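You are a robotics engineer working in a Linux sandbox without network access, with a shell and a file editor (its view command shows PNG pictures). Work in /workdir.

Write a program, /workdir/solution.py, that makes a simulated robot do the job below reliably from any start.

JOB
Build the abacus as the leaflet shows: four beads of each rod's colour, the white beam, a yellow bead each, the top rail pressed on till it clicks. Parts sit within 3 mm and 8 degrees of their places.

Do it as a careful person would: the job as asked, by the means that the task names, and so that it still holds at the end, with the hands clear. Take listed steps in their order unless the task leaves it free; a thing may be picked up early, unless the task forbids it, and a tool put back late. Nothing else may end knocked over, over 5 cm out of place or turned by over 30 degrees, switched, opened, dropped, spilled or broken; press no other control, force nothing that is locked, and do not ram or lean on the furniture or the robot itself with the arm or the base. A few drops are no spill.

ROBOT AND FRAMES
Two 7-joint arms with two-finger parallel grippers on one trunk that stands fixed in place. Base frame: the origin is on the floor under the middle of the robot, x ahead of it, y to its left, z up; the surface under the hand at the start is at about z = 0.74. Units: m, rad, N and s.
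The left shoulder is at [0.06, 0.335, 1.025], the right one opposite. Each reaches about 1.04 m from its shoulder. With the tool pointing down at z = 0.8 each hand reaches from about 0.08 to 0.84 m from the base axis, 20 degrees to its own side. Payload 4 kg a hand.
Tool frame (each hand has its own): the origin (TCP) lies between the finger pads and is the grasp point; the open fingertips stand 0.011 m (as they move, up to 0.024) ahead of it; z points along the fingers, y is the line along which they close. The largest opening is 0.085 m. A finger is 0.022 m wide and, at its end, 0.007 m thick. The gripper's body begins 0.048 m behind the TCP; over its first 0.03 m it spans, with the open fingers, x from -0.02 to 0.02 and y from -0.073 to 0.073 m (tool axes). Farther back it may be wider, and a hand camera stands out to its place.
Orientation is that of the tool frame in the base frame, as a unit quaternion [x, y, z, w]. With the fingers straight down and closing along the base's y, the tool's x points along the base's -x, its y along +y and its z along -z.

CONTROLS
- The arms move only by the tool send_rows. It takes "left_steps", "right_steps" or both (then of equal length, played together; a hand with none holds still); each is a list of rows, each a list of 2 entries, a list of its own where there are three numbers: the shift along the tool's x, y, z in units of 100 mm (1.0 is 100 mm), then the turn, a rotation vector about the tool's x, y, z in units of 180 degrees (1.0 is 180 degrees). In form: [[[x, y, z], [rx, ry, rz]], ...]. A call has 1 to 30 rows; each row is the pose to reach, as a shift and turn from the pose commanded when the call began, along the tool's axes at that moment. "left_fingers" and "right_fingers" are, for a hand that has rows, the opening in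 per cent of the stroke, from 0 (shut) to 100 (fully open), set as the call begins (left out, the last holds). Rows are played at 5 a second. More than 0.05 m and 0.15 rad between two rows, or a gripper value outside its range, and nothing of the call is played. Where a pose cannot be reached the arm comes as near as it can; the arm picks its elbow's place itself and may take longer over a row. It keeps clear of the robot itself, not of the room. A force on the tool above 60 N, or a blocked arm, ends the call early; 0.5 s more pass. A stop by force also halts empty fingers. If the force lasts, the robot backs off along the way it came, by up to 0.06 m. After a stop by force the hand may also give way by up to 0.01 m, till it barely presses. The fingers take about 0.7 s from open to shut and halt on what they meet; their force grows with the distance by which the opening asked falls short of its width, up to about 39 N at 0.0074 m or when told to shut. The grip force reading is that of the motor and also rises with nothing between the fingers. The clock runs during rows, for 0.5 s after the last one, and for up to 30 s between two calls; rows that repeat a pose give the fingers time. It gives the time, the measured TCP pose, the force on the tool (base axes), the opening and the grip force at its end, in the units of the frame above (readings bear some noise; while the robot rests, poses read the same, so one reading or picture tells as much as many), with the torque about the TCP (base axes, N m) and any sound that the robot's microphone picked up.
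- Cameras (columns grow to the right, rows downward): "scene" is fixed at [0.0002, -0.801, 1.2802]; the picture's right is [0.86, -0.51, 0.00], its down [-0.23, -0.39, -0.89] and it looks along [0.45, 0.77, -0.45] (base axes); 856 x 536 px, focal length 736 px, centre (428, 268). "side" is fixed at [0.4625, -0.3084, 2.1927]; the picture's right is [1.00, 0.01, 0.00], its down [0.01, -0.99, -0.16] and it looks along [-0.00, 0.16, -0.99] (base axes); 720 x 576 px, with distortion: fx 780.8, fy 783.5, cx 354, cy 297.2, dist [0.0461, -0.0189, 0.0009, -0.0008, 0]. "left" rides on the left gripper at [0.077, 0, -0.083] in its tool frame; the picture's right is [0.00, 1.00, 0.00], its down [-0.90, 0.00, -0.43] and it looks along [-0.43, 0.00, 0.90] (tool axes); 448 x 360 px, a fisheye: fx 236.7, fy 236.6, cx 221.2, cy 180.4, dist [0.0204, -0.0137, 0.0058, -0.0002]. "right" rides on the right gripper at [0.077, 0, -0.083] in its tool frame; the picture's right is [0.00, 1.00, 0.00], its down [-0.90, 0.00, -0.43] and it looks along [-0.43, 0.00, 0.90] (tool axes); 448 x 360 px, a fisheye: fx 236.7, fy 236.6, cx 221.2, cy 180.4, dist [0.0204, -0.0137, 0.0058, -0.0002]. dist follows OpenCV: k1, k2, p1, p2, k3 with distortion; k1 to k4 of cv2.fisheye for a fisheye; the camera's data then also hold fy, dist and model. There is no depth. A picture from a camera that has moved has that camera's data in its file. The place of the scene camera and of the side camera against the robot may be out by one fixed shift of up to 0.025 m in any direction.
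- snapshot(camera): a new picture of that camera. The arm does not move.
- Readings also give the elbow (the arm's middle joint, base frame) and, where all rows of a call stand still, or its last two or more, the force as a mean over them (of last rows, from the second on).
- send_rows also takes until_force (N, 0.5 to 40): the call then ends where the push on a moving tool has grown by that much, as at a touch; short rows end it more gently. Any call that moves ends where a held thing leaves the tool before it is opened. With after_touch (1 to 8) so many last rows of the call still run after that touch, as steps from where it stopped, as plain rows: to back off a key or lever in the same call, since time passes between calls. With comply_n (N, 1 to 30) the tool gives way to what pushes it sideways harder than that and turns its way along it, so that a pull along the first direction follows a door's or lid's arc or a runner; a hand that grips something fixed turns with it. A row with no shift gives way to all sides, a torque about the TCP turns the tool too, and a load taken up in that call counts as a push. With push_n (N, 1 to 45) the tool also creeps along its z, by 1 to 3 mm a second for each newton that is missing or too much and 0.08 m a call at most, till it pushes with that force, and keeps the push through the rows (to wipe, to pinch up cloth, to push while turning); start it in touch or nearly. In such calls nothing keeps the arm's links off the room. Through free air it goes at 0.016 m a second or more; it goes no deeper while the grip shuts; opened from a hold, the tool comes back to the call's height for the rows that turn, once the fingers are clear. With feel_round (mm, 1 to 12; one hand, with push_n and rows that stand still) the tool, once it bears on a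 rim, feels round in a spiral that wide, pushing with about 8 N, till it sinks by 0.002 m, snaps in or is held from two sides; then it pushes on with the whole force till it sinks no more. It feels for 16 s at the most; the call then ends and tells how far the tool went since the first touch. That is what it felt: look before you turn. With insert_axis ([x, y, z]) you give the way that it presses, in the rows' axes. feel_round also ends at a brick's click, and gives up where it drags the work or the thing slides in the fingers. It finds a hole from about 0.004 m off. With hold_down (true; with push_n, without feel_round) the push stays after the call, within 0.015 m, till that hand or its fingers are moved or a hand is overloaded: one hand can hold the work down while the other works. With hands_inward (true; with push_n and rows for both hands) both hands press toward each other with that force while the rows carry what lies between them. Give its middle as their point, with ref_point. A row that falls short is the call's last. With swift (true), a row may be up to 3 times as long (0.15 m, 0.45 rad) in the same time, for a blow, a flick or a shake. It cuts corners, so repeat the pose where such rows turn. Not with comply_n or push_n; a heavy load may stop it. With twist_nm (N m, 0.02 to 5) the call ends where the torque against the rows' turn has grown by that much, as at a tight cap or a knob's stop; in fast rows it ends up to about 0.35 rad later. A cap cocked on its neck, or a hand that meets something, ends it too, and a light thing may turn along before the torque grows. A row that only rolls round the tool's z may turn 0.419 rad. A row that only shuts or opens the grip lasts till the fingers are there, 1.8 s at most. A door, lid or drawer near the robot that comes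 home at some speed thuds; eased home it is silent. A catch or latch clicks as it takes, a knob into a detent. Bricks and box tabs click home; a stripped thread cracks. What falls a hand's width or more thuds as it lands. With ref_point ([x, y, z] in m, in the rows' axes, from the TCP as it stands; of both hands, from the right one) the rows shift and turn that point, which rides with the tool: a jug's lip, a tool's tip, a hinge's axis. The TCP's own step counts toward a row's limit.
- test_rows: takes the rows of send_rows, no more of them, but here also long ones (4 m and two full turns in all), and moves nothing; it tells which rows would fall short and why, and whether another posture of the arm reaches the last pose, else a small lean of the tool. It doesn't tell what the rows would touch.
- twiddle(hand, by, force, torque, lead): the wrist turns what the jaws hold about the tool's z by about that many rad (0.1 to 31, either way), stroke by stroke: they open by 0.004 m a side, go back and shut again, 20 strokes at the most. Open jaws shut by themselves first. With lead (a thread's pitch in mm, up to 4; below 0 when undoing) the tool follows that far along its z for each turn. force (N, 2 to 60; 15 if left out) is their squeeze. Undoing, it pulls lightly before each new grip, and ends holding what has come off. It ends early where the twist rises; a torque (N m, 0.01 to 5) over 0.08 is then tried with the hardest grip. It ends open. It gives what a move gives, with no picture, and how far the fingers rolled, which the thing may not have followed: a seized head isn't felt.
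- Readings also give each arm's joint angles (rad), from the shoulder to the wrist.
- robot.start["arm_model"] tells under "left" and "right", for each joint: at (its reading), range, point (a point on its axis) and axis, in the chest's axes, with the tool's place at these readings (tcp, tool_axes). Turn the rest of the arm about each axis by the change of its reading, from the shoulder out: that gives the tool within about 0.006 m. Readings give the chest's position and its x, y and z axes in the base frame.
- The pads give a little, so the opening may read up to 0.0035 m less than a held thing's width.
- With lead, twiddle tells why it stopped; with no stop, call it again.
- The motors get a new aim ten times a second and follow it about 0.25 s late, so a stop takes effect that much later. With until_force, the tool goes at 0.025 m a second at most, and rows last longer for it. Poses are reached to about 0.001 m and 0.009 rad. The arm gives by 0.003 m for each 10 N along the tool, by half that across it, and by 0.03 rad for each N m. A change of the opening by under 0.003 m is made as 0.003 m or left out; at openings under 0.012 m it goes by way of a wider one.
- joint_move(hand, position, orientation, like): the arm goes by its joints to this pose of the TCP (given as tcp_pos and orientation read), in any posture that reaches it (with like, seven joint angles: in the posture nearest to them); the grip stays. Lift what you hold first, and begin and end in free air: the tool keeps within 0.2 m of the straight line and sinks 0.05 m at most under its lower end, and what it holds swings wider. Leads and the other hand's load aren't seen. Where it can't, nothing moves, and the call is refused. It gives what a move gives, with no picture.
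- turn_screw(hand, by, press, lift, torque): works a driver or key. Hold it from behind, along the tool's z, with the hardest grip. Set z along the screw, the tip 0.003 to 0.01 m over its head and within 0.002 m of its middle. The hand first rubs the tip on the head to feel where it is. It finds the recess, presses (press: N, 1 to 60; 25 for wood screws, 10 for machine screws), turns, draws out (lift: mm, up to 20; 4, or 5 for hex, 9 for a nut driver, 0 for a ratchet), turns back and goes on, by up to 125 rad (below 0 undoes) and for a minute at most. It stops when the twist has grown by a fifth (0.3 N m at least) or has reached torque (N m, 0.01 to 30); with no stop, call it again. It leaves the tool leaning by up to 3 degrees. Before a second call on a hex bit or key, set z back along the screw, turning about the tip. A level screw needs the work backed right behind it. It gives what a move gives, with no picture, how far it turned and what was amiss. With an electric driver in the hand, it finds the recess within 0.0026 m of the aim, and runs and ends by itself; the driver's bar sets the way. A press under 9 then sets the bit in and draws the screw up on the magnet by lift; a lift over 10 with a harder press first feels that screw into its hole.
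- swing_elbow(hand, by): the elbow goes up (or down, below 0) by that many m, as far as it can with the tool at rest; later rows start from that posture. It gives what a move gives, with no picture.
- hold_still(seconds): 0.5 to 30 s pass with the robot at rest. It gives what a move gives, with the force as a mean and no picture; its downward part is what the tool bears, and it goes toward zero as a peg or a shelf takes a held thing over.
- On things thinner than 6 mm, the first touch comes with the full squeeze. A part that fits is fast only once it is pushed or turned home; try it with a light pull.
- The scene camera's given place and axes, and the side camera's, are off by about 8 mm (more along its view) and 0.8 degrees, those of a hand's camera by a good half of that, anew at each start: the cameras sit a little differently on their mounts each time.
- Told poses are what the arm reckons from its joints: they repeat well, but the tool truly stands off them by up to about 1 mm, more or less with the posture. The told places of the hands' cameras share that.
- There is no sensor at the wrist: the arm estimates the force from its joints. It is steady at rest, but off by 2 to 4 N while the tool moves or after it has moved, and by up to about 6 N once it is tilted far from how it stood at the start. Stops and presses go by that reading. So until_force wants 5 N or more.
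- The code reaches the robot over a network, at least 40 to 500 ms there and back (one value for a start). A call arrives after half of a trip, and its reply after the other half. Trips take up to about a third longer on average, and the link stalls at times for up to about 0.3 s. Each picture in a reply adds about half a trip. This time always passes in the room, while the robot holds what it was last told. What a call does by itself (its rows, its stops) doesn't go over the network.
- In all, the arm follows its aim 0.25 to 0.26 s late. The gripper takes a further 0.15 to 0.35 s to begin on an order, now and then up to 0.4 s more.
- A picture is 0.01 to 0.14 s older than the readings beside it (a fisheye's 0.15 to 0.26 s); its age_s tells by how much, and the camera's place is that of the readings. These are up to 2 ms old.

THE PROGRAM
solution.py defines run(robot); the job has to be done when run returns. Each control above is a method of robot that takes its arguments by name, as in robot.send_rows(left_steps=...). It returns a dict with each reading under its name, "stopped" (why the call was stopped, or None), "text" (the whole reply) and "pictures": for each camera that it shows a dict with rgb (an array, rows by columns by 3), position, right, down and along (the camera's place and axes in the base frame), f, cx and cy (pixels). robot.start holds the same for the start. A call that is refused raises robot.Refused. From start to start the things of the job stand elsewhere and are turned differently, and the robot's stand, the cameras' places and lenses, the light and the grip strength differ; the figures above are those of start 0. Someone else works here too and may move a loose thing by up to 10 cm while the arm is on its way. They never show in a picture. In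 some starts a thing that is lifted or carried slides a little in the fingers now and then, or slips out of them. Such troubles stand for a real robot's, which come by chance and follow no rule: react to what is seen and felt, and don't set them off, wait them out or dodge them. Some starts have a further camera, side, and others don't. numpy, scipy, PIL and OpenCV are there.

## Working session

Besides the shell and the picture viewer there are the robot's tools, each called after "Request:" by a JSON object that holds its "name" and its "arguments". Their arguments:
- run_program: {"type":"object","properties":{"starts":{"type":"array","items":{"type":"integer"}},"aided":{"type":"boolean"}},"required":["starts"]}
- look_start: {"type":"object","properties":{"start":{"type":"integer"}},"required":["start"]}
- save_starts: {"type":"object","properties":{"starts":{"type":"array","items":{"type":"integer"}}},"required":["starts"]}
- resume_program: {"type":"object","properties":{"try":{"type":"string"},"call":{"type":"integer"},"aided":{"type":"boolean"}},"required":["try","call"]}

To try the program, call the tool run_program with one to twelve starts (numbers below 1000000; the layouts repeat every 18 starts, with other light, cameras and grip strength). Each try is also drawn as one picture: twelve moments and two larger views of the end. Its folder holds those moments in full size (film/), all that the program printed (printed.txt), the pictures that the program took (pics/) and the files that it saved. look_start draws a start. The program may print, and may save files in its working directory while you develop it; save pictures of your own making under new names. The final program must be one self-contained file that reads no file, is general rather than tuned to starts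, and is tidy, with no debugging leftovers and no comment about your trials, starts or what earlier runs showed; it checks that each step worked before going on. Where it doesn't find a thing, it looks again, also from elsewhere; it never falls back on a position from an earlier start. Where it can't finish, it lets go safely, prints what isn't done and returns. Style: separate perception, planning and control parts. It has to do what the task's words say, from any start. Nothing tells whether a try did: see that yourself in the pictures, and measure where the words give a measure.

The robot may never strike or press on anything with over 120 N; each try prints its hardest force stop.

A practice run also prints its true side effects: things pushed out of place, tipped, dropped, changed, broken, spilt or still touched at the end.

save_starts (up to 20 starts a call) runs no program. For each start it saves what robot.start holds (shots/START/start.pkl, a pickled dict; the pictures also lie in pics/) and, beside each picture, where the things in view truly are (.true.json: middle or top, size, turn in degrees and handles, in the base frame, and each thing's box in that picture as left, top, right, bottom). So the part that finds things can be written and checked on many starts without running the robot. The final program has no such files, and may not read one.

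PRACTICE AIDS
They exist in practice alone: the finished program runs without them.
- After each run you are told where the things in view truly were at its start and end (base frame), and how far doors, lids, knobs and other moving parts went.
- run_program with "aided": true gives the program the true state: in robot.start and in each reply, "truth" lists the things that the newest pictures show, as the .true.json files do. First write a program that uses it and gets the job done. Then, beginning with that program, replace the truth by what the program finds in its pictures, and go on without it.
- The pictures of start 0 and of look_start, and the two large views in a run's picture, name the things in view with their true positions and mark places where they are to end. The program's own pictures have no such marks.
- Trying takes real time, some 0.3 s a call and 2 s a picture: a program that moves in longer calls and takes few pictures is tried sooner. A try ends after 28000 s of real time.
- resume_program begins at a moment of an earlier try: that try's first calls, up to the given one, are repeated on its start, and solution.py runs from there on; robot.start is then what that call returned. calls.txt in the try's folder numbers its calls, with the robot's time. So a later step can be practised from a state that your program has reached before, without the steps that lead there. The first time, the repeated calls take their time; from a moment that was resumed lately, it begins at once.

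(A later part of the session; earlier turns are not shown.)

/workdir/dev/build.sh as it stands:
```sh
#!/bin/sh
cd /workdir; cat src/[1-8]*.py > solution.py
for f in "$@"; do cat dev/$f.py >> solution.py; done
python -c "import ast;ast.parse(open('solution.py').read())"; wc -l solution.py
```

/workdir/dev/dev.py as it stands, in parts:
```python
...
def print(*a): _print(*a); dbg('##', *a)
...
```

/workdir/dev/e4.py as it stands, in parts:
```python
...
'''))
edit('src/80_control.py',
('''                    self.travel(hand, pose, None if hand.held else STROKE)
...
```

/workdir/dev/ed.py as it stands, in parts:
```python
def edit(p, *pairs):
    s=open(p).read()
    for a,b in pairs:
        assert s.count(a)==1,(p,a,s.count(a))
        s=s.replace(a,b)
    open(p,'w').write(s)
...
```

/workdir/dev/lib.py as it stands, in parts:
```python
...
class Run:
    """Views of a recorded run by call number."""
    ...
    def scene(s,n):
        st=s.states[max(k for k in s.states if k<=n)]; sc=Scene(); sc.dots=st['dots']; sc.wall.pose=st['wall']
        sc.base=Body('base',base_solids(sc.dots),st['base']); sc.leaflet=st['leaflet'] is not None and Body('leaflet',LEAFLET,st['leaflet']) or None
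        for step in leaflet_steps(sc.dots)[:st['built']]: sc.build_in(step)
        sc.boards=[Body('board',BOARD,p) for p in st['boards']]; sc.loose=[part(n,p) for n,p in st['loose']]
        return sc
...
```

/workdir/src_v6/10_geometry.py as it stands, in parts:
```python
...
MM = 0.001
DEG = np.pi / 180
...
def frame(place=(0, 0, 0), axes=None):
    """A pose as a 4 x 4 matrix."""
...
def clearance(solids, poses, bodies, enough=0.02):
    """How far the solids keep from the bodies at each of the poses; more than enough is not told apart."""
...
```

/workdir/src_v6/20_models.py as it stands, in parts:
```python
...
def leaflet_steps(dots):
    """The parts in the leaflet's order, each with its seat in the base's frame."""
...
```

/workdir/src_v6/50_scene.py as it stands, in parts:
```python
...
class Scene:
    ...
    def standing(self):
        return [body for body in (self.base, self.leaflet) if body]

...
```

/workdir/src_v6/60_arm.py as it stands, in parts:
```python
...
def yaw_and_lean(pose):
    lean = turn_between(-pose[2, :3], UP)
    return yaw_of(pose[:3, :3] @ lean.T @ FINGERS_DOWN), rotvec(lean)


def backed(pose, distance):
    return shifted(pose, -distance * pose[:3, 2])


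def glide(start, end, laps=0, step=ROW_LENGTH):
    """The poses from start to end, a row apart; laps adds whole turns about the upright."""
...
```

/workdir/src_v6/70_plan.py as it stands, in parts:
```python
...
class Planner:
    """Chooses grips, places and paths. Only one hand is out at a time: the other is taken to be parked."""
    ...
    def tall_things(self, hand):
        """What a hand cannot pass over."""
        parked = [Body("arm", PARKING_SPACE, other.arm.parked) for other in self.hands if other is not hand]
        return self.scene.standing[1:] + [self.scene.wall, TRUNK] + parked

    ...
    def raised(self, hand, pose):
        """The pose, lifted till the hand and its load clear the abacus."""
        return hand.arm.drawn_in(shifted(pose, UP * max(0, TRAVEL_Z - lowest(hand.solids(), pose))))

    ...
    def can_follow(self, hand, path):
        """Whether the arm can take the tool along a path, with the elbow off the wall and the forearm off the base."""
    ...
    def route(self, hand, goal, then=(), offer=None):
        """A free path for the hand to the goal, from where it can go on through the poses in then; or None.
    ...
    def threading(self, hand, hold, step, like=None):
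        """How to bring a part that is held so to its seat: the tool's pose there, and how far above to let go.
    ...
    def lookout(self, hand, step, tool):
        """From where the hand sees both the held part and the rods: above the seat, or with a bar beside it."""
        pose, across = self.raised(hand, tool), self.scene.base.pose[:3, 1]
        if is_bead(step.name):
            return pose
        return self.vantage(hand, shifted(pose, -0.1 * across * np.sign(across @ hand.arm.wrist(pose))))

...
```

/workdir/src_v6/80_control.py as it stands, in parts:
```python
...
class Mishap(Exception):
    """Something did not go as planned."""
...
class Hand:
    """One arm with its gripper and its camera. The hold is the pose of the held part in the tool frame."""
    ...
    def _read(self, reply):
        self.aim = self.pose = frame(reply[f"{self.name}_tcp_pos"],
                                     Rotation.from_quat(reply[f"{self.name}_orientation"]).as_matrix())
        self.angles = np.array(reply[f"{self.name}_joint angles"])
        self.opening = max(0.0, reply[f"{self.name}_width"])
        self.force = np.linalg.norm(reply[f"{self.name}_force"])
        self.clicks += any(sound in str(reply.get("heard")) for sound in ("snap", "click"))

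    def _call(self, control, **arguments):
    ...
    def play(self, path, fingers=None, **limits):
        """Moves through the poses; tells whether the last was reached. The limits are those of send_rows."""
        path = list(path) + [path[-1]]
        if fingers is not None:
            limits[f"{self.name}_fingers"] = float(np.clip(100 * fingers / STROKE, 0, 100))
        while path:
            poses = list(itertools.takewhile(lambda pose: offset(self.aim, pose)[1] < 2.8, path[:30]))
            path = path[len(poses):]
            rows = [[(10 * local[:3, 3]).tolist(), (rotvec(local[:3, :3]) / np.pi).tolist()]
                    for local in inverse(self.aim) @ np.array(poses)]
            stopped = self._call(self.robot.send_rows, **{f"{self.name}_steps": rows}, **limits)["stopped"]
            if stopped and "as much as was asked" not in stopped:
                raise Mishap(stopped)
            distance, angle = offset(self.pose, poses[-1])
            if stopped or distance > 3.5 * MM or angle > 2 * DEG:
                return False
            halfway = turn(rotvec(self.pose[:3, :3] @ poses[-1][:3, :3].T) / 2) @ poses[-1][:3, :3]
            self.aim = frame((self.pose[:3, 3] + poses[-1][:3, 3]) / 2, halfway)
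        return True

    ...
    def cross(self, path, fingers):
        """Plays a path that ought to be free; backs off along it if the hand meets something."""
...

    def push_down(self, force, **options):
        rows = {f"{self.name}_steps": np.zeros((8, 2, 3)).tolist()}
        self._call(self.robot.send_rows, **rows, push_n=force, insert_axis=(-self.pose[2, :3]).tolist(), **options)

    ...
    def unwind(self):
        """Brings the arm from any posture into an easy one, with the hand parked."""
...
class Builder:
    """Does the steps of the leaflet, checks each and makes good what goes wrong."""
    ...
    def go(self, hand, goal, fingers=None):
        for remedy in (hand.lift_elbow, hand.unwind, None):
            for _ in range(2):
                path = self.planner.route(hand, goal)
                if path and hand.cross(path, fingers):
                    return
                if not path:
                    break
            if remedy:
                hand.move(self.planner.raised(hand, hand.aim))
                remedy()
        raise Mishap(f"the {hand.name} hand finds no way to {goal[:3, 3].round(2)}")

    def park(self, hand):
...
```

```bash
cd /workdir && cat > dev/t97.py <<'EOF'
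exec(open('/workdir/dev/lib.py').read())
r=Run('031_start83')
class R: 
    start=r.start
b=Builder(R); b.scene=r.scene(356); b.scene.loose=[]; b.planner=Planner(b.scene,b.hands)
L,Rr=b.hands
L._read(r.log[364][2]); Rr._read(r.log[364][2])
st=r.states[372]; print(st['holds'])
L.held,L.hold='rail',st['holds']['left'][1]
step=leaflet_steps(b.scene.dots)[-1]
P=b.planner
plan=P.threading(L,L.hold,step); goal=P.lookout(L,step,plan.tool); print(goal[:3,3],np.hstack(yaw_and_lean(goal))/DEG, 'from',L.aim[:3,3],np.hstack(yaw_and_lean(L.aim))/DEG)
hand=L
over,onto=P.raised(hand,hand.aim),P.raised(hand,goal)
inward=frame(hand.arm.open_air,onto[:3,:3])
ways=[[over,onto,goal],[over,inward,onto,goal],[over,P.raised(hand,backed(goal,0.1)),goal]]
solids,low=hand.solids(),b.scene.standing[:1]+b.scene.loose+b.scene.floors
tall=P.tall_things(hand)
for stops in ways:
    path=hand.arm.path(hand.aim,stops,hand.angles[6])
    checked=[hand.aim]+[pose for a,bb in zip([hand.aim]+path,path) for pose in glide(a,bb,step=0.015)]
    print(len(path),P.can_follow(hand,path))
    for body in low+tall:
        g=clearance(solids,checked,[body],0.02)
        if g.min()<0.02: print('  ',body.name,(g[[0,-1]]/MM).round(),round(g.min()/MM),g.argmin(),len(g))
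EOF
python dev/t97.py
```

```text
{'left': ('rail', array([[-0.98, -0.  , -0.21, -0.05],
       [ 0.  ,  1.  , -0.  ,  0.  ],
       [ 0.21,  0.  , -0.98,  0.03],
       [ 0.  ,  0.  ,  0.  ,  1.  ]])), 'right': (None, array([[ 0.97,  0.23,  0.01, -0.01],
       [-0.01, -0.  ,  1.  ,  0.  ],
       [ 0.23, -0.97,  0.  ,  0.01],
       [ 0.  ,  0.  ,  0.  ,  1.  ]]))}
[0.61 0.15 0.96] [-16.58  -0.08 -12.13   0.  ] from [ 0.53 -0.15  0.98] [142.58 -43.46   0.84   0.  ]
29 False
   base [20. 20.] 18 10 30
36 False
32 False
```

```bash
cd /workdir && grep -n "##" runs/031_start89/debug.txt; awk '/^\[226\]/,/^\[256\]/' runs/031_start89/debug.txt | cut -c1-260 | sed 's/q \[[^]]*\] ey [-0-9.]* //'; grep -h "held thing left" runs/0[23]*/debug.txt | grep send_rows | sed 's/.* w \([-0-9.]*\) F.*/\1/' | sort | uniq -c
```

```text
412:## green bead 4: stopped in row 6 (right hand): the held thing left the tool; the commanded pose is now the measured one.
414:## green bead 4: it slipped out of the right hand.
433:## green bead 4: it does not show in its seat.
630:## The abacus is built.
[226] send_rows right 9 {} t 516.3 [0.4999, -0.0576, 0.9554] w 0.0 F [-1.2, 0.6, 2.2] []
[227] send_rows right 2 {'right_fingers': 99.99999999999999} t 518.4 [0.5, -0.0575, 0.9552] w 0.0851 F [-1.9, 0.8, 1.6] []
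[228] snap right
[229] send_rows right 15 {} t 522.5 [0.6631, -0.0353, 0.9418] w 0.0851 F [0.2, 0.4, 0.9] []
[230] snap right
[231] send_rows right 14 {} t 526.3 [0.6374, 0.031, 0.9413] w 0.0851 F [-1.9, 0.2, -1.3] []
[232] snap right
[233] send_rows right 14 {} t 530.1 [0.5889, 0.0829, 0.9422] w 0.0851 F [-0.4, -1.2, -0.8] []
[234] snap right
    search 1.8s n=6 rail [ 714.7 -198.1  757. ] yaw -82.5 tilt 0.0; green [ 513.  -166.6  757. ] yaw -0.0 tilt 0.0
[235] send_rows right 20 {} t 537.2 [0.6209, -0.0767, 0.942] w 0.0851 F [-1.6, 0.9, 0.4] []
[236] snap right
    check_base 0.1s True [584.4  27.  740. ] yaw -4.7 tilt 0.0 [631.86   0.75]
    shows_seated 0.0s green bead 4 False 0.0
[237] send_rows right 7 {} t 539.8 [0.5957, 0.09, 0.9416] w 0.0851 F [-1.7, -0.3, -0.5] []
[238] snap right
    check_base 0.1s True [585.   26.8 740.1] yaw -4.8 tilt 0.0 [738.87   0.94]
    shows_seated 0.0s green bead 4 False 0.0
## green bead 4: it does not show in its seat.
[239] send_rows right 7 {} t 542.7 [0.5026, -0.0569, 0.9421] w 0.0851 F [-2.0, 0.1, -0.8] []
[240] snap right
[241] send_rows right 15 {} t 546.7 [0.6677, -0.0363, 0.9416] w 0.0851 F [-2.6, -0.3, -0.9] []
[242] snap right
[243] send_rows right 14 {} t 550.6 [0.6393, 0.0287, 0.9422] w 0.0851 F [-2.4, 0.0, 1.8] []
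[244] snap right
[245] send_rows right 14 {} t 554.4 [0.5925, 0.0826, 0.9418] w 0.0851 F [-0.6, -1.4, 1.5] []
[246] snap right
    search 1.4s n=6 rail [ 714.7 -198.1  757. ] yaw -82.5 tilt 0.0; green [ 513.  -166.6  757. ] yaw -0.0 tilt 0.0
    choose_grip 0.5s right cost 0.67 open 0.049 green [ 513.  -166.6  757. ] yaw -0.0 tilt 0.0 yaw/lean [-105.    0.   12.    0.] hold [ 0.   0.  17.4] [12.  0.]
[247] send_rows right 10 {'right_fingers': 57.64705882352941} t 560.0 [0.5093, -0.1824, 0.9451] w 0.0492 F [-0.2, 1.2, 0.0] []
[248] snap right
    check_base 0.1s True [585.   26.8 740.1] yaw -4.8 tilt 0.0 [293.72   0.55]
    review 0.5s n=6 green [ 512.5 -166.3  757. ] yaw 0.0 tilt 0.0
    choose_grip 0.2s right cost 0.55 open 0.049 green [ 512.5 -166.3  757. ] yaw 0.0 tilt 0.0 yaw/lean [-105.    0.   12.    0.] hold [ 0.   0.  17.4] [12. -0.]
[249] send_rows right 5 {'right_fingers': 57.64705882352941} t 562.9 [0.5087, -0.1823, 0.8331] w 0.0492 F [-2.6, -2.3, 1.0] []
[250] snap right
    check_base 0.0s True [585.   26.8 740.1] yaw -4.8 tilt 0.0 [11.99  0.5 ]
    review 0.8s n=6 green [ 512.5 -166.2  757. ] yaw -0.0 tilt 0.0
    choose_grip 0.3s right cost 0.55 open 0.049 green [ 512.5 -166.2  757. ] yaw -0.0 tilt 0.0 yaw/lean [-105.   -0.   12.    0.] hold [ 0.   0.  17.4] [12. -0.]
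[251] send_rows right 9 {'until_force': 9, 'right_fingers': 57.64705882352941} t 567.9 [0.512, -0.1694, 0.774] w 0.0492 F [-0.7, 0.1, -0.1] []
[252] snap right
    still_there 0.1s True [ 512.4 -166.2  757. ] yaw 0.0 tilt 0.0 [462.15   0.89]
[253] send_rows right 2 {'right_fingers': 0.0} t 570.3 [0.5116, -0.1694, 0.7739] w 0.0355 F [-0.7, 0.2, -0.2] []
[254] send_rows right 6 {} t 572.2 [0.5116, -0.1695, 0.8343] w 0.0355 F [-1.4, 1.8, -0.6] []
[255] send_rows right 16 {} t 576.1 [0.6269, 0.0232, 0.9557] w 0.0355 F [-2.2, -0.5, -1.6] []
[256] snap right
     15 0.0
      1 0.0132
      1 0.0218
      1 0.024
      1 0.0248
```

```bash
cd /workdir && sed -n 405,415p runs/031_start89/debug.txt | cut -c1-330; grep "held thing left" runs/0[23]*/debug.txt | grep send_rows | grep -v "w 0.0 F" | cut -c1-300
```

```text
    review 0.7s n=6 green [ 511.3 -166.4  757. ] yaw 0.0 tilt 0.0
    choose_grip 0.2s right cost 0.52 open 0.049 green [ 511.3 -166.4  757. ] yaw 0.0 tilt 0.0 yaw/lean [180.   0.  12.   0.] hold [-0.   0.  17.4] [12. -0.]
[221] send_rows right 9 {'until_force': 9, 'right_fingers': 57.64705882352941} t 506.4 [0.508, -0.1657, 0.7737] q [0.47, 0.68, 0.1, 1.96, 0.06, 0.32, -0.46] ey -0.215 w 0.0496 F [-1.6, -0.2, 2.7] []
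[222] snap right
    still_there 0.1s True [ 511.  -166.4  757. ] yaw 0.0 tilt 0.0 [462.9    0.88]
[223] send_rows right 2 {'right_fingers': 0.0} t 508.9 [0.508, -0.1657, 0.774] q [0.47, 0.68, 0.1, 1.96, 0.06, 0.32, -0.46] ey -0.215 w 0.0359 F [-1.8, -0.3, 2.5] []
[224] send_rows right 6 {} t 510.5 [0.5076, -0.1667, 0.8339] q [0.47, 0.55, 0.09, 1.92, 0.06, 0.48, -0.45] ey -0.235 w 0.0248 F [-2.1, -0.3, 0.4] ['stopped in row 6 (right hand): the held thing left the tool; the commanded pose is now the']
## green bead 4: stopped in row 6 (right hand): the held thing left the tool; the commanded pose is now the measured one.
[225] send_rows right 12 {} t 513.8 [0.6259, 0.0236, 0.9551] q [0.66, 0.82, 0.11, 0.93, 0.05, 1.24, -0.69] ey -0.1452 w 0.0 F [-2.0, -0.8, -0.2] []
## green bead 4: it slipped out of the right hand.
[226] send_rows right 9 {} t 516.3 [0.4999, -0.0576, 0.9554] q [0.49, 0.57, -0.11, 1.38, 0.06, 1.2, -0.04] ey -0.229 w 0.0 F [-1.2, 0.6, 2.2] []
runs/021_start30/debug.txt:[175] send_rows left 6 {} t 435.9 [0.503, 0.3506, 0.8338] q [0.04, 0.58, 0.14, 1.82, -0.11, 0.74, 0.15] ey 0.3251 w 0.0218 F [-0.6, 1.1, 1.1] ['stopped in row 6 (left hand): the held thing left the tool; the commanded pose is now the ']
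runs/022_start42/debug.txt:[229] send_rows left 18 {} t 526.2 [0.4816, 0.211, 0.9547] q [0.16, 0.41, -0.15, 1.66, 0.07, 1.09, -0.19] ey 0.3079 w 0.024 F [1.0, -0.1, -0.5] ['heard: thud', 'stopped in row 10 (left hand): the held thing left the tool; the commanded pose is now the']
runs/026_start56/debug.txt:[181] send_rows right 17 {} t 397.6 [0.6929, -0.3507, 0.9546] q [-0.01, 0.86, 0.07, 0.81, -0.06, 1.46, 0.07] ey -0.338 w 0.0132 F [-1.0, -0.9, -0.6] ['heard: thud', 'stopped in row 5 (right hand): the held thing left the tool; the commanded pose is now the']
runs/031_start89/debug.txt:[224] send_rows right 6 {} t 510.5 [0.5076, -0.1667, 0.8339] q [0.47, 0.55, 0.09, 1.92, 0.06, 0.48, -0.45] ey -0.235 w 0.0248 F [-2.1, -0.3, 0.4] ['stopped in row 6 (right hand): the held thing left the tool; the commanded pose is now the']
```

```bash
cd /workdir && python - <<'EOF'
import sys
sys.path.insert(0,'dev')
from ed import *
edit('src/80_control.py',("""            if stopped and "as much as was asked" not in stopped:
                raise Mishap(stopped)
""","""            if stopped and "as much as was asked" not in stopped:
                if self.held:
                    self.check_grip()
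                raise Mishap(stopped)
"""),("""    def push_down(self, force, **options):
""","""    def check_grip(self):
        \"\"\"Gives the fingers time to close, which shows a slip.\"\"\"
        self._call(self.robot.hold_still, seconds=1.0)

    def push_down(self, force, **options):
"""),("""        for remedy in (hand.lift_elbow, hand.unwind, None):
""","""        for remedy in (Hand.lift_elbow, self.untangle, None):
"""),("""                remedy()
        raise Mishap(f"the {hand.name} hand finds no way to {goal[:3, 3].round(2)}")
""","""                remedy(hand)
        raise Mishap(f"the {hand.name} hand finds no way to {goal[:3, 3].round(2)}")

    def untangle(self, hand):
        \"\"\"Unwinds an arm, after taking the hand to its parking place if a free path leads there.\"\"\"
        path = self.planner.route(hand, hand.arm.parked)
        if path:
            hand.cross(path, None)
        hand.unwind()
"""))
EOF
sed -n 1,200p dev/t60.py | cut -c1-220
```

```text
"""Runs the control and planning code on random layouts with a kinematic stand-in and perfect sight."""
exec(open('/workdir/dev/lib.py').read())
START=pickle.load(open('/workdir/shots/0/start.pkl','rb'))
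def layout(seed):
    g=np.random.default_rng(seed); ox=g.choice([0,0,.05,.05,.1]); oy=g.choice([-.05,0,0,.05,.05,.1]); sc=Scene()
    sc.dots=ROD_COLOURS; sc.wall.pose=frame(Y*(0.57+oy))
    sc.leaflet=Body('leaflet',LEAFLET,upright((0.775+ox,-0.03+oy+g.uniform(-.03,.03),0.745))@frame(axes=turn(Y*LEAFLET_LEAN)))
    sc.boards=[Body('board',BOARD,upright((0.62+ox,y+oy,TABLE_Z),g.normal(0,2*DEG))) for y in (0.24,-0.30)]
    while True:
        sc.base=Body('base',base_solids(sc.dots),upright((0.55+ox*0.7+g.uniform(-.04,.08),-0.03+oy+g.uniform(-.05,.05),TABLE_Z),g.uniform(-np.pi,np.pi)))
        if clearance(sc.base.bulk,[sc.base.pose],sc.boards+[sc.leaflet])[0]>0.003: break
    def put(name,draw,gap):
        while True:
            x,y,yaw=draw(); b=part(name,upright((x,y,0.757),yaw)); b.pose=lying_pose(b,sc.boards)
            if is_bead(name):
                for bd in sc.boards:
                    l=apply(inverse(bd.pose),b.place); out=np.abs(l[:2])-[.15,.125]; k=out.argmax()
                    if -0.004<out[k]<0.018:
                        n=bd.pose[:3,k]*np.sign(l[k]); t=np.interp(out[k],[-.004,.003,.012,.018],[20,30,25,5])*DEG
                        b.pose=frame((x,y,0.753),turn_between(UP,UP*np.cos(t)+n*np.sin(t)))
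            elif tilt_of(b.pose)>5*DEG: continue
            if clearance(b.bulk,[b.pose],sc.obstacles())[0]>gap: sc.loose.append(b); return
    j=g.choice([0.1,1])
    put('beam',lambda:(0.655+ox+j*g.uniform(-.03,.03),-0.3+oy+j*g.uniform(-.1,.1),(90+j*g.uniform(-15,15))*DEG),0.005)
    put('rail',lambda:(min(0.83,0.72+ox+j*g.uniform(-.03,.06)),-0.3+oy+j*g.uniform(-.1,.1),(90+j*g.uniform(-18,18))*DEG),0.005)
    for c,n in (('red',4),('blue',4),('green',4),('yellow',3)):
        for _ in range(n):
            put(c,lambda:((g.uniform(.31,.78)+ox,g.uniform(.09,.43)+oy,0) if g.random()<.6 else (g.uniform(.31,.72)+ox,-g.uniform(.14,.45)+oy,0)),0.01)
    return sc
def track(h,goal):
    a=h.angles.copy()
    for _ in range(10):
        tool,points,axes=h.arm.forward(a); e=np.r_[goal[:3,3]-tool[:3,3],rotvec(goal[:3,:3]@tool[:3,:3].T)]
        if np.abs(e).max()<0.3*MM: break
        J=np.vstack([np.cross(axes,tool[:3,3]-points).T,axes.T]); a=a+J.T@np.linalg.solve(J@J.T+1e-6*np.eye(6),e)
    else: return False
    if np.any((a<h.arm.limits[:,0])|(a>h.arm.limits[:,1])): return False
    h.angles=a; h.pose=h.aim=goal; return True
EV=[]; CUR=[]; GAP={}; RW=[box((-500,0,0),(1500,100,2500))]
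def play(h,path,fingers=None,**k):
    if fingers is not None and not h.held: h.opening=fingers
    for p in path:
        EV.append('row')
        if not track(h,p): EV.append('short'); return False
        if CUR:
            b=CUR[0]; o=next(o for o in b.hands if o is not h)
            if not (o.held or o.aim[2,3]<1.05) or True:
                k='hands' if max(offset(o.pose,o.arm.parked))<0.03 else 'meet'
                GAP[k]=min(GAP.get(k,1),clearance(h.solids(),[p],[Body('h',hand_solids(o.opening),o.pose)],0.08)[0])
            GAP['wall']=min(GAP.get('wall',1),clearance(h.solids(),[p],[Body('w',[box((-500,0,0),(1500,100,2500))],b.scene.wall.pose)] if 0 else [Body('w',RW,b.scene.wall.pose)],0.05)[0])
            GAP['leaflet']=min(GAP.get('leaflet',1),clearance(h.solids(),[p],[b.scene.leaflet],0.05)[0])
    return True
def unwind(h):
    h.angles=np.array(Arm.EASY_POSTURE); h.pose=h.aim=h.arm.forward(h.angles)[0]
    assert all(track(h,p) for p in glide(h.pose,h.arm.parked)); EV.append('unwind')
Hand.play=play; Hand.unwind=unwind; Hand.lift_elbow=lambda h:None; Hand.look=lambda h:None
def look(b,h,screens=()): h.hold_is_sure=True; return None,[]
Builder.look=look; Scene.review=lambda *a:None; Scene.still_there=lambda *a:True; Scene.shows_seated=lambda *a:True
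Scene.search=Scene.take_stock=Scene.place_base=lambda *a:None
_grasp=Builder.grasp
def grasp(b,g):
    h=g.hand; h.set_fingers=lambda o:setattr(h,"opening",o or g.width); _grasp(b,g); del h.set_fingers
    if not is_bead(g.body.name): h.hold=squared_hold(g.body.name,inverse(h.pose)@g.body.pose)
    if g.cost>5: EV.append(f'{g.body.name}:{g.cost:.0f}')
Builder.grasp=grasp
_drag=Builder.drag
def drag(b,p): _drag(b,p); p.body.pose=shifted(p.body.pose,p.shift); p.body.pose=lying_pose(p.body,b.scene.boards); EV.append('drag')
Builder.drag=drag
_press=Builder.press_home
def press(b,h): _press(b,h); h.clicks=1
Builder.press_home=press
_put=Builder.put_down
def put_down(b,h,s): n=EV.count('row'); _put(b,h,s); EV.append(f'regrip {s.name} {EV.count("row")-n}')
Builder.put_down=put_down
def make(seed):
    class R: start=START; Refused=RuntimeError
    b=Builder(R); b.scene=b.planner.scene=layout(seed); b.get_to_know=lambda:[h.unwind() for h in b.hands]; CUR[:]=[b]; GAP.clear(); return b
if __name__=='__main__':
  _print=print
  for seed in eval(sys.argv[1]):
    b=make(seed); EV.clear(); msgs=[]; print=lambda *a:msgs.append(a[0]); t=time.process_time()
    try: b.build()
    except Mishap as m: msgs.append('GIVE UP '+str(m))
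    p=b.scene.base.pose
    _print(seed,'OK' if not b.steps else 'FAIL '+b.steps[0].title,f'base {p[0,3]:.2f} {p[1,3]:.2f} {yaw_of(p)/DEG:.0f}',f'{time.process_time()-t:.0f}s',{k:v for k,v in Counter(EV).items()},dict(Counter(msgs)) or '',{k:ro
```

```bash
cd /workdir && cat dev/mkresume.py dev/resume.py; cat dev/pre71.py; (timeout 280 python dev/t61.py "range(0,24)" bar 2>&1 | cut -c1-230 > /tmp/a1.txt &  timeout 280 python dev/t60.py "range(0,6)" 2>&1 | cut -c1-230 > /tmp/a2.txt; wait); cat /tmp/a1.txt /tmp/a2.txt
```

```text
"""mkresume.py RUN CALL [extra dev files]: builds a solution.py that goes on from that call of that run."""
import sys,base64,subprocess
exec(open('/workdir/dev/lib.py').read())
r=Run(sys.argv[1]); n=int(sys.argv[2]); st=dict(r.states[max(k for k in r.states if k<=n)])
last=next(l[2] for l in r.log[n::-1] if l[0]!='snapshot')
start={k:v for k,v in r.start.items() if k!='pictures'}
blob=base64.b64encode(pickle.dumps((start,st))).decode()
open('/workdir/dev/resume.py','w').write(f'''
import base64
_START, _ST = pickle.loads(base64.b64decode("{blob}"))
def PRELUDE(self): pass
def _resumed(self):
    sc = self.scene; st = _ST; sc.dots = st['dots']; sc.wall.pose = st['wall']
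    sc.base = Body('base', base_solids(sc.dots), st['base']); sc.leaflet = Body('leaflet', LEAFLET, st['leaflet'])
    self.steps = leaflet_steps(sc.dots)
    for _ in range(st['built']): sc.build_in(self.steps.pop(0))
    sc.boards = [Body('board', BOARD, p) for p in st['boards']]; sc.loose = [part(n, p) for n, p in st['loose']]
    for h in self.hands:
        h.mount.pose = st['mounts'][h.name]; h.held, h.hold = st['holds'][h.name]
        h._read(self.robot.hold_still(seconds=0.5))
    PRELUDE(self)
    while self.steps and self.do_step(self.steps[0]): self.scene.build_in(self.steps.pop(0))
Builder.build = _resumed
_rinit = Recorder.__init__
def _rnew(s, robot): _rinit(s, robot); s.start = _START; LOG[0] = ('start', {{}}, _START)
Recorder.__init__ = _rnew
''')
subprocess.run(['sh','/workdir/dev/build.sh','dev','resume']+sys.argv[3:])

import base64
_START, _ST = pickle.loads(base64.b64decode("gASVJBUAAAAAAAB9lCiMB3N0b3BwZWSUTowEdGV4dJRYuwIAAGNsb2NrOiAwLjAKbGVmdF90Y3BfcG9zOiBbMC40OTQ2LCAwLjIyNTEsIDEuMDA1NF0KbGVmdF9vcmllbnRhdGlvbjogWzAuMCwgMS4wLCAwLjAsIDAuMF0KbGVmdF9mb3JjZTogWzAuMCwgMC4wLCAwLjBdCmxlZnRfbW9tZW50OiBbMC4wLCAwLjAsIDAuMF0KbGVmdF93aWR0aDogMC4wODUzCmxlZnRfZ3Jhc3BfZm9yY2U6IDAuMQpsZWZ0X2pvaW50IGFuZ2xlczogWy0wLjMyMywgMC41MDYsIC0wLjg3OCwgMS41MTcsIDAuMzk4LCAxLjMwNiwgMi41NDVdCmxlZnRfZWxib3c6IFswLjI0NzEsIDAuNDAxMSwgMS4zOTQ5XQpyaWdodF90Y3BfcG9zOiBbMC41MjUyLCAtMC4xMzYyLCAxLjAxNzJdCnJpZ2h0X29yaWVudGF0aW9uOiBbLTAuMDAzLCAxLjAsIDAuMDAxLCAwLjBdCnJpZ2h0X2ZvcmNlOiBbMC4wLCAwLjAsIDAuMF0KcmlnaHRfbW9tZW50OiBbMC4wLCAwLjAsIDAuMF0KcmlnaHRfd2lkdGg6IDAuMDg1MwpyaWdodF9ncmFzcF9mb3JjZTogMC4wCnJpZ2h0X2pvaW50IGFuZ2xlczogWzAuMDAzLCAwLjU4MSwgLTAuNjk1LCAxLjI4OCwgMC4zNjMsIDEuMzk4LCAyLjQ2OF0KcmlnaHRfZWxib3c6IFswLjI4NzksIC0wLjMzNjEsIDEuMzc5MV0KY2hlc3QgcG9zaXRpb246IFswLjAsIC0wLjAsIDEuMDI0OF0KY2hlc3QgYXhlczogW1sxLjAsIDAuMDAwNCwgMC4wXSwgWy0wLjAwMDQsIDEuMCwgMC4wXSwgWzAuMCwgMC4wLCAxLjBdXZSMBWNsb2NrlEcAAAAAAAAAAIwMbGVmdF90Y3BfcG9zlF2UKEc/36eGwiaAnUc/zNATqSowVUc/8BYeT3Zf2WWMEGxlZnRfb3JpZW50YXRpb26UXZQoRwAAAAAAAAAARz/wAAAAAAAARwAAAAAAAAAARwAAAAAAAAAAZYwKbGVmdF9mb3JjZZRdlChHAAAAAAAAAABHAAAAAAAAAABHAAAAAAAAAABljAtsZWZ0X21vbWVudJRdlChHAAAAAAAAAABHAAAAAAAAAABHAAAAAAAAAABljApsZWZ0X3dpZHRolEc/tdY4hllK9YwQbGVmdF9ncmFzcF9mb3JjZZRHP7mZmZmZmZqMEWxlZnRfam9pbnQgYW5nbGVzlF2UKEe/1KwIMSbpeUc/4DEm6XjU/ke/7BiTdLxqf0c/+EWhysCDEkc/2XjU/fO2Rkc/9OVgQYk3TEdABFwo9cKPXGWMCmxlZnRfZWxib3eUXZQoRz/PoPkJa7mMRz/Zq59Vmz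0IRz/2UYKpkwvhZYwNcmlnaHRfdGNwX3Bvc5RdlChHP+DOcDr7fpFHv8FvAGjbi6xHP/BGc4HX2/VljBFyaWdodF9vcmllbnRhdGlvbpRdlChHv2iTdLxqfvpHP/AAAAAAAABHP1BiTdLxqfxHAAAAAAAAAABljAtyaWdodF9mb3JjZZRdlChHAAAAAAAAAABHAAAAAAAAAABHAAAAAAAAAABljAxyaWdodF9tb21lbnSUXZQoRwAAAAAAAAAARwAAAAAAAAAARwAAAAAAAAAAZYwLcmlnaHRfd2lkdGiURz+11jiGWUr1jBFyaWdodF9ncmFzcF9mb3JjZZRHAAAAAAAAAACMEnJpZ2h0X2pvaW50IGFuZ2xlc5RdlChHP2iTdLxqfvpHP+KXjU/fO2RHv+Y9cKPXCj1HP/SbpeNT989HP9c7ZFocrAhHP/ZeNT987ZFHQAO+dsi0OVhljAtyaWdodF9lbGJvd5RdlChHP9Js9B8hLXdHv9WCqZML4N9HP/YQyylenhtljA5jaGVzdCBwb3NpdGlvbpRdlChHAAAAAAAAAABHgAAAAAAAAABHP/BllK9PDYRljApjaGVzdCBheGVzlF2UKF2UKEc/8AAAAAAAAEc/Ojbi6xxDLUcAAAAAAAAAAGVdlChHvzo24uscQy1HP/AAAAAAAABHAAAAAAAAAABlXZQoRwAAAAAAAAAARwAAAAAAAAAARz/wAAAAAAAAZWWMCWFybV9tb2RlbJR9lCiMBGxlZnSUfZQojAJhdJRdlChHv9SvzOHFglZHP+AzxgAp8WtHv+wXwb2lEZ1HP/hGff4yoGZHP9l05lvqC6JHP/TiobXHzYpHQARZvkzXSShljAVyYW5nZZRdlChdlChHwAhvRJEpiJBHQAhvRJEpiJBlXZQoR8ABl8b70nPWR0ABl8b70nPWZV2UKEfACG9EkSmIkEdACG9EkSmIkGVdlChHP6HfuTibUgBHQAQ+717IDHRlXZQoR8AIb0SRKYiQR0AIb0SRKYiQZV2UKEfAAFYZEUj9oEdAAFYZEUj9oGVdlChHwAhvRJEpiJBHQAhvRJEpiJBlZYwFcG9pbnSUXZQoXZQoRz+uuFHrhR64Rz/VHrhR64UfR7/Ab2lEZzgdZV2UKEc/rdl/YraufUc/1XJHRTjvNUcAAAAAAAAAAGVdlChHP8OVgQYk3S9HP9fpD/lyR0VHP8eNT987ZFplXZQoRz/PnbItDlYERz/ZpRGc4HX3Rz/Xsv7FbVz7ZV2UKEc/2kWhysCDEkc/0hE0BOpKjEc/1FocrAgxJ2VdlChHP9+scQyylepHP8zC+De0ojRHP9KSowVTJhhlXZQoRz/fqs2eg+QmRz/Mv7FbVz6rRz+/aURnOB1+ZWWMBGF4aXOUXZQoXZQoRwAAAAAAAAAARwAAAAAAAAAAR7/wAAAAAAAAZV2UKEe/1FUyYXwb2kc/7lenhsImgUcAAAAAAAAAAGVdlChHP91tXPqs2ehHP8O5jH4oJAtHP+v752yLQ5ZlXZQoRz/b1wo9cKPXRz/qOVgQYk3TR7/X4N7SiM5wZV2UKEc/6YXwb2lEZ0e/4WBBiTdLx0e/0M5wOvt+kWVdlChHP+IDRtxdY4hHP+pysCDEm6ZHP0bwBo24usdlXZQoRz8qNuLrHEMtRz9G8AaNuLrHR7/wAAAAAAAAZWWMBnNsaWRlc5RdlCiJiYmJiYmJZYwDdGNwlF2UKEc/36rNnoPkJkc/zML4N7SiNEe/k8NhE0BOpWWMCXRvb2xfYXhlc5RdlChdlChHv/AAAAAAAABHPxo24uscQy1Hvyo24uscQy1lXZQoRz8aNuLrHEMtRz/wAAAAAAAARz9G8AaNuLrHZV2UKEc/Kjbi6xxDLUc/RvAGjbi6x0e/8AAAAAAAAGVldYwFcmlnaHSUfZQoaCxdlChHP2m5Dqnm7rdHP+Ke18b70nRHv+Y+wC8vmHRHP/SbKA8SwnpHP9dEZzgdfb9HP/ZbYbsF+uxHQAPACnxaxHJlaC5dlChdlChHwAhvRJEpiJBHQAhvRJEpiJBlXZQoR8ABl8b70nPWR0ABl8b70nPWZV2UKEfACG9EkSmIkEdACG9EkSmIkGVdlChHP6HfuTibUgBHQAQ+717IDHRlXZQoR8AIb0SRKYiQR0AIb0SRKYiQZV2UKEfAAFYZEUj9oEdAAFYZEUj9oGVdlChHwAhvRJEpiJBHQAhvRJEpiJBlZWg3XZQoXZQoRz+uuFHrhR64R7/VHrhR64UfR7/Ab2lEZzgdZV2UKEc/rrhR64UeuEe/1Xcxj8UEgUcAAAAAAAAAAGVdlChHP8Z9Vmz0HyFHv9XZf2K2rn1HP8aAnUlRgqplXZQoRz/SbPQfIS13R7/VhE0BOpKjRz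/WpKjBVMmGZV2UKEc/3HEMspXp4ke/ye7L+xW1dEc/1HyEtdzGP2VdlChHP+DRtxdY4hlHv8GJN0vGp/BHP9NSVGCqZMNlXZQoRz/g0BOpKjBVR7/BfBvaURnORz/BNATqSowVZWVoQF2UKF2UKEcAAAAAAAAAAEcAAAAAAAAAAEc/8AAAAAAAAGVdlChHv2llK9PDYRNHP/AAAAAAAABHAAAAAAAAAABlXZQoR7/hllK9PDYRR79b2lEZzgdfR7/qu5jH4oJBZV2UKEe/4TJhfBvaUUc/6IWHk92X9kc/1ocrAgxJumVdlChHv+iQLeANG3FHv+PBvaURnOBHP8YHX2/SH/NlXZQoR7/kDEm6XjU/Rz/o8NhE0BOpRz9dfb9If8uSZV2UKEc/Sjbi6xxDLUe/W9pRGc4HX0c/8AAAAAAAAGVlaEldlCiJiYmJiYmJZWhLXZQoRz/gz0HyEtdzR7/BdY4hllK9R79/IS13MY/FZWhNXZQoXZQoR7/wAAAAAAAAR79xNATqSowVRz9KNuLrHEMtZV2UKEe/cTQE6kqMFUc/8AAAAAAAAEc/W9pRGc4HX2VdlChHv0o24uscQy1HP1vaURnOB19Hv/AAAAAAAABlZXV1dX2UKIwEZG90c5SMA3JlZJSMBGJsdWWUjAVncmVlbpSHlIwEd2FsbJSMFm51bXB5Ll9jb3JlLm11bHRpYXJyYXmUjAxfcmVjb25zdHJ1Y3SUk5SMBW51bXB5lIwHbmRhcnJheZSTlEsAhZRDAWKUh5RSlChLAUsESwSGlGh9jAVkdHlwZZSTlIwCZjiUiYiHlFKUKEsDjAE8lE5OTkr/////Sv////9LAHSUYolDgAAAAAAAAPA/AAAAAAAAAAAAAAAAAAAAAAAAAAAAAAAAAAAAAAAAAAAAAAAAAADwPwAAAAAAAAAAsEfhehSu4z8AAAAAAAAAAAAAAAAAAAAAAAAAAAAA8D8AAAAAAAAAAAAAAAAAAAAAAAAAAAAAAAAAAAAAAAAAAAAAAAAAAPA/lHSUYowEYmFzZZRofGh/SwCFlGiBh5RSlChLAUsESwSGlGiJiUOAE/KqqInj7z/FvnIIS1K1PxKalpcIVBq/S9MUiPyw4j8J3eXpS1K1v7WWxQyJ4+8/HwN14gf1SL+qIfzY9aCaPyqEwzhDNwM/V9qgnQAlST+A0JNh///vP33SXgWnrec/AAAAAAAAAAAAAAAAAAAAAAAAAAAAAAAAAAAAAAAA8D+UdJRijAdsZWFmbGV0lGh8aH9LAIWUaIGHlFKUKEsBSwRLBIaUaImJQ4DoUdm30obrPyMebsKkIps/83HjG9BL4D9xdM9RoPDoP9L2/FEwJpe/yAKZYx/97z/O267Sk1OMv+oMB9Nptrc/CNB2ollN4L/MQWfWmT85P2grg2ZBies/HxU+Nybd5z8AAAAAAAAAAAAAAAAAAAAAAAAAAAAAAAAAAAAAAADwP5R0lGKMBWJ1aWx0lEsPjAZib2FyZHOUXZQoaHxof0sAhZRogYeUUpQoSwFLBEsEhpRoiYlDgP8Q9uTE6+8/S9eJrfr6sb8BHfDAJQwBv+rA8uLNTeM/IAe7qvr6sT+TVSflxOvvP7tnf8az1/W+Mi1cwqfT0T+mjD0pvcUBP4KaJ37aZPM+AoeZ////7z+GyhCrbaDnPwAAAAAAAAAAAAAAAAAAAAAAAAAAAAAAAAAAAAAAAPA/lHSUYmh8aH9LAIWUaIGHlFKUKEsBSwRLBIaUaImJQ4B6VpTr///vP7fCp2KCBjI/AjB56vGK9T45/ad/Q9rjPwtahRx+BjK/Mz8Q6///7z/A58MHQ2MJvzDdnRYwEtC/KZdRHIWO9b4/+R/PgGIJPyfcQf///+8/CESQ73Oh5z8AAAAAAAAAAAAAAAAAAAAAAAAAAAAAAAAAAAAAAADwP5R0lGJljAVsb29zZZRdlCiMBHJhaWyUaHxof0sAhZRogYeUUpQoSwFLBEsEhpRoiYlDgJ3CwObpbMA/NY18bkW87z/voGdesE3MPhe1sRjy3uY/FFZ9bkW877+G4r/m6WzAP0VTmX1S/aY+Vp/KnT1ryb+gSWOX+YqQPif51DSXzsy+eS//////7z/rqd6EWDnoPwAAAAAAAAAAAAAAAAAAAAAAAAAAAAAAAAAAAAAAAPA/lHSUYoaUjAZ5ZWxsb3eUaHxof0sAhZRogYeUUpQoSwFLBEsEhpRoiYlDgAv//////+8/8FBuN2cu/DxDM8vxJ0ePviODVyXh7dc/8FBuN2cu/Dzz///////vP4FHZ1Umx2w+K5nFuHHsx79DM8vxJ0ePPoFHZ1Umx2y+/v7/////7z89Y1U+zvfnPwAAAAAAAAAAAAAAAAAAAAAAAAAAAAAAAAAAAA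AAAPA/lHSUYoaUZYwGbW91bnRzlH2UKIwEbGVmdJRofGh/SwCFlGiBh5RSlChLAUsESwSGlGiJiUOAMAfJLe//7z/ySkKbFxVjv7yfYBrosGo/e1Ls6Nyhcj8eeezr9AxjP7cFqNX4/+8/wubRPqWPUz98lA1FxlpkPyk5xDe3tmq/IDGeRdNvU7+xy7Rf8//vP33Yz3o43oS/AAAAAAAAAAAAAAAAAAAAAAAAAAAAAAAAAAAAAAAA8D+UdJRijAVyaWdodJRofGh/SwCFlGiBh5RSlChLAUsESwSGlGiJiUOAC5R7e8X/7z/lFLm7WN5yv/Nlk3qcFng/olOpAqxQL7+LvhB6+ZtyP0AidZdx/+8/N3ADNmb6hT9PHnBwOmpxvwwC34UHSni/Z5zP4zvshb+RJx34Yv/vPx9kIoDKvGq/AAAAAAAAAAAAAAAAAAAAAAAAAAAAAAAAAAAAAAAA8D+UdJRidYwFaG9sZHOUfZQoaL9OaHxof0sAhZRogYeUUpQoSwFLBEsEhpRoiYlDgAPmSrrO/++/VyMfN5yWy762YUiE2BN8vwAAWyISZi6/AAAAAAAAAAAp9DXC///vP2DvP5VEcT+/gGynfdfsRz+Hfn+62BN8P7+8UCsUcT+/TzmBfM7/77/gjZ/TDSSQPwAAAAAAAAAAAAAAAAAAAAAAAAAAAAAAAAAAAAAAAPA/lHSUYoaUaMZOaHxof0sAhZRogYeUUpQoSwFLBEsEhpRoiYlDgKmzLgz//++/qvn6fU7yTb9Eaiiyp7cxPwCElOVYvoS/jUbJomLyTb9O4Hkf///vP61/TR2iIAK/oGPMgWCfQj+tNid/H7cxv1JjI9rKQQK/z1gP7P//779gJgLDbNiUPwAAAAAAAAAAAAAAAAAAAAAAAAAAAAAAAAAAAAAAAPA/lHSUYoaUdXWGlC4="))
def PRELUDE(self): pass
def _resumed(self):
    sc = self.scene; st = _ST; sc.dots = st['dots']; sc.wall.pose = st['wall']
    sc.base = Body('base', base_solids(sc.dots), st['base']); sc.leaflet = Body('leaflet', LEAFLET, st['leaflet'])
    self.steps = leaflet_steps(sc.dots)
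    for _ in range(st['built']): sc.build_in(self.steps.pop(0))
    sc.boards = [Body('board', BOARD, p) for p in st['boards']]; sc.loose = [part(n, p) for n, p in st['loose']]
    for h in self.hands:
        h.mount.pose = st['mounts'][h.name]; h.held, h.hold = st['holds'][h.name]
        h._read(self.robot.hold_still(seconds=0.5))
    PRELUDE(self)
    while self.steps and self.do_step(self.steps[0]): self.scene.build_in(self.steps.pop(0))
Builder.build = _resumed
_rinit = Recorder.__init__
def _rnew(s, robot): _rinit(s, robot); s.start = _START; LOG[0] = ('start', {}, _START)
Recorder.__init__ = _rnew

def PRELUDE(self):
    self.look_round(self.hands[0], np.array([0.3743, -0.184, 0.749]))
0 OK rail at [ 0.81 -0.15] rel [-0.03 -0.25] yaw 78 side 3 gap 135 35 2s {'rail:6': 1, 'handover': 1}  {'hands': 80, 'wall': 50, 'leaflet': 41, 'meet': 28}
1 OK beam at [ 0.6  -0.14] rel [-0.14  0.05] yaw -145 side 0 gap 12 115 1s {}  {'hands': 80, 'wall': 50, 'leaflet': 50}
2 OK rail at [ 0.72 -0.23] rel [0.18 0.15] yaw 87 side 3 gap 67 124 3s {'rail:6': 1, 'handover': 1}  {'hands': 80, 'wall': 50, 'leaflet': 50, 'meet': 20}
3 OK beam at [ 0.66 -0.26] rel [ 0.09 -0.16] yaw 135 side 0 gap 50 121 1s {}  {'hands': 80, 'wall': 50, 'leaflet': 50}
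4 OK beam at [ 0.73 -0.12] rel [-0.2  -0.05] yaw -130 side 0 gap 72 23 1s {}  {'hands': 80, 'wall': 50, 'leaflet': 31}
5 OK rail at [ 0.69 -0.09] rel [ 0.17 -0.01] yaw -145 side 2 gap 39 35 4s {'rail:5': 1, 'handover': 2}  {'hands': 80, 'wall': 50, 'leaflet': 41, 'meet': 19}
6 OK rail at [ 0.7  -0.12] rel [-0.08 -0.12] yaw 38 side 0 gap 51 29 1s {}  {'hands': 80, 'wall': 50, 'leaflet': 37}
7 OK rail at [ 0.76 -0.19] rel [-0.14  0.25] yaw 37 side 0 gap 181 22 1s {}  {'hands': 80, 'wall': 50, 'leaflet': 28}
8 OK rail at [ 0.75 -0.23] rel [ 0.16 -0.13] yaw 152 side 2 gap 72 38 3s {'handover': 2}  {'hands': 80, 'wall': 50, 'leaflet': 33, 'meet': 20}
9 OK rail at [ 0.77 -0.09] rel [ 0.15 -0.06] yaw -113 side 2 gap 31 8 5s {'rail:5': 1, 'handover': 2, 'regrip rail 80': 1}  {'hands': 80, 'wall': 50, 'leaflet': 14, 'meet': 19}
10 OK rail at [ 0.65 -0.07] rel [-0.04  0.13] yaw 2 side 2 gap 44 70 5s {'rail:5': 1, 'handover': 2, 'regrip rail 80': 1}  {'hands': 80, 'wall': 50, 'leaflet': 50, 'meet': 18}
11 OK rail at [ 0.64 -0.22] rel [-0.02  0.21] yaw -31 side 0 gap 81 39 2s {}  {'hands': 80, 'wall': 50, 'leaflet': 47}
12 OK rail at [ 0.65 -0.13] rel [-0.04 -0.1 ] yaw 86 side 2 gap 3 131 3s {'handover': 2}  {'hands': 80, 'wall': 50, 'leaflet': 50, 'meet': 20}
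13 OK rail at [ 0.68 -0.13] rel [-0.12  0.23] yaw 117 side 0 gap 95 165 1s {}  {'hands': 80, 'wall': 50, 'leaflet': 50}
14 OK beam at [ 0.57 -0.18] rel [-0.21  0.03] yaw 152 side 0 gap 66 92 1s {}  {'hands': 80, 'wall': 50, 'leaflet': 50}
15 OK rail at [ 0.73 -0.07] rel [-0.12  0.07] yaw 28 side 1 gap 23 39 2s {'rail:7': 1, 'handover': 1}  {'hands': 80, 'wall': 50, 'leaflet': 45, 'meet': 27}
16 OK beam at [ 0.62 -0.08] rel [0.07 0.11] yaw -174 side 1 gap 15 95 3s {'handover': 1}  {'hands': 80, 'wall': 50, 'leaflet': 50, 'meet': 22}
17 OK beam at [ 0.62 -0.18] rel [ 0.15 -0.19] yaw 85 side 0 gap 53 157 1s {}  {'hands': 80, 'wall': 50, 'leaflet': 50}
18 OK beam at [ 0.74 -0.21] rel [-0.12 -0.15] yaw -69 side 3 gap 20 117 3s {'handover': 1, 'regrip beam 46': 1}  {'hands': 80, 'wall': 50, 'leaflet': 50, 'meet': 22}
19 OK rail at [ 0.7  -0.22] rel [-0.23 -0.07] yaw -167 side 0 gap 111 27 1s {}  {'hands': 80, 'wall': 50, 'leaflet': 33}
20 OK rail at [ 0.75 -0.19] rel [-0.03  0.17] yaw -115 side 0 gap 65 61 1s {}  {'hands': 80, 'wall': 50, 'leaflet': 50}
21 OK rail at [ 0.68 -0.06] rel [ 0.15 -0.07] yaw 77 side 0 gap 2 49 2s {}  {'hands': 80, 'wall': 50, 'leaflet': 50}
22 OK rail at [ 0.72 -0.23] rel [ 0.02 -0.17] yaw 171 side 1 gap 76 2 5s {'rail:5': 1, 'handover': 1, 'regrip rail 73': 1}  {'hands': 80, 'wall': 50, 'leaflet': 10, 'meet': 20}
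23 OK rail at [ 0.58 -0.16] rel [ 0.08 -0.19] yaw 154 side 2 gap 109 86 3s {'handover': 2}  {'hands': 80, 'wall': 50, 'leaflet': 50, 'meet': 20}
0 OK base 0.68 0.06 38 48s {'unwind': 3, 'row': 1439, 'rail:7': 1, 'regrip rail 39': 1}  {'hands': 80, 'wall': 50, 'leaflet': 32}
1 OK base 0.58 0.01 118 41s {'unwind': 2, 'row': 1365}  {'hands': 80, 'wall': 50, 'leaflet': 30}
2 OK base 0.65 -0.01 -112 45s {'unwind': 2, 'row': 1465, 'rail:6': 1, 'regrip rail 29': 1}  {'hands': 80, 'wall': 50, 'leaflet': 50}
3 OK base 0.59 -0.09 -8 41s {'unwind': 3, 'row': 1343, 'red:9': 1, 'rail:6': 1, 'regrip rail 30': 1}  {'hands': 80, 'wall': 44, 'leaflet': 4}
4 OK base 0.62 0.06 109 44s {'unwind': 2, 'row': 1461, 'rail:5': 1, 'regrip rail 48': 1}  {'hands': 80, 'wall': 50, 'leaflet': 14}
5 OK base 0.55 0.01 -33 37s {'unwind': 2, 'row': 1237}  {'hands': 80, 'wall': 50, 'leaflet': 40}
```

```bash
cd /workdir && python dev/mkresume.py 031_start83 342
```

```text
2194 solution.py
```

Request:
{"name": "resume_program", "arguments": {"try": "031_start83", "call": 342}}

```text
start 83: the program ran to its end; ended at 936 s after 46 calls; force stops 0; side effects: none; picture: runs/032_start83/film.png
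truly, at the start (base frame, m): abacus base middle [0.627, 0.041, 0.824], turned -17.0 degrees; red bead middle [0.838, 0.321, 0.75], turned 137.0 degrees; red bead middle [0.708, 0.476, 0.752], turned 64.0 degrees; red bead middle [0.793, 0.418, 0.757], turned -22.0 degrees; red bead middle [0.618, -0.106, 0.757], turned 127.0 degrees; yellow bead middle [0.705, 0.225, 0.757], turned -74.0 degrees; blue bead middle [0.677, 0.407, 0.757], turned 18.0 degrees; blue bead middle [0.62, 0.273, 0.757], turned 87.0 degrees; blue bead middle [0.374, 0.376, 0.749], turned -89.0 degrees; blue bead middle [0.426, -0.186, 0.749], turned -127.0 degrees; yellow bead middle [0.559, 0.48, 0.751], turned -118.0 degrees; green bead middle [0.61, -0.195, 0.757], turned -95.0 degrees; green bead middle [0.51, 0.305, 0.753], turned 11.0 degrees; green bead middle [0.621, -0.274, 0.757], turned 84.0 degrees; green bead middle [0.531, -0.18, 0.757], turned -108.0 degrees; yellow bead middle [0.561, -0.306, 0.757], turned 21.0 degrees
truly, at the end (base frame, m): abacus base middle [0.627, 0.041, 0.824], turned -17.0 degrees; red bead middle [0.585, 0.054, 0.829], turned 123.0 degrees; red bead middle [0.584, 0.054, 0.811], turned -42.0 degrees; red bead middle [0.584, 0.054, 0.793], turned -39.0 degrees; red bead middle [0.584, 0.054, 0.775], turned 114.0 degrees; yellow bead middle [0.584, 0.055, 0.875], turned -91.0 degrees; blue bead middle [0.627, 0.042, 0.793], turned 17.0 degrees; blue bead middle [0.628, 0.042, 0.775], turned 93.0 degrees; blue bead middle [0.627, 0.042, 0.811], turned -79.0 degrees; blue bead middle [0.628, 0.041, 0.829], turned -144.0 degrees; yellow bead middle [0.628, 0.042, 0.875], turned -73.0 degrees; green bead middle [0.671, 0.029, 0.793], turned -88.0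 degrees; green bead middle [0.671, 0.029, 0.829], turned -161.0 degrees; green bead middle [0.671, 0.028, 0.775], turned 100.0 degrees; green bead middle [0.671, 0.028, 0.811], turned -99.0 degrees; yellow bead middle [0.671, 0.029, 0.875], turned 20.0 degrees
The abacus is built.
```

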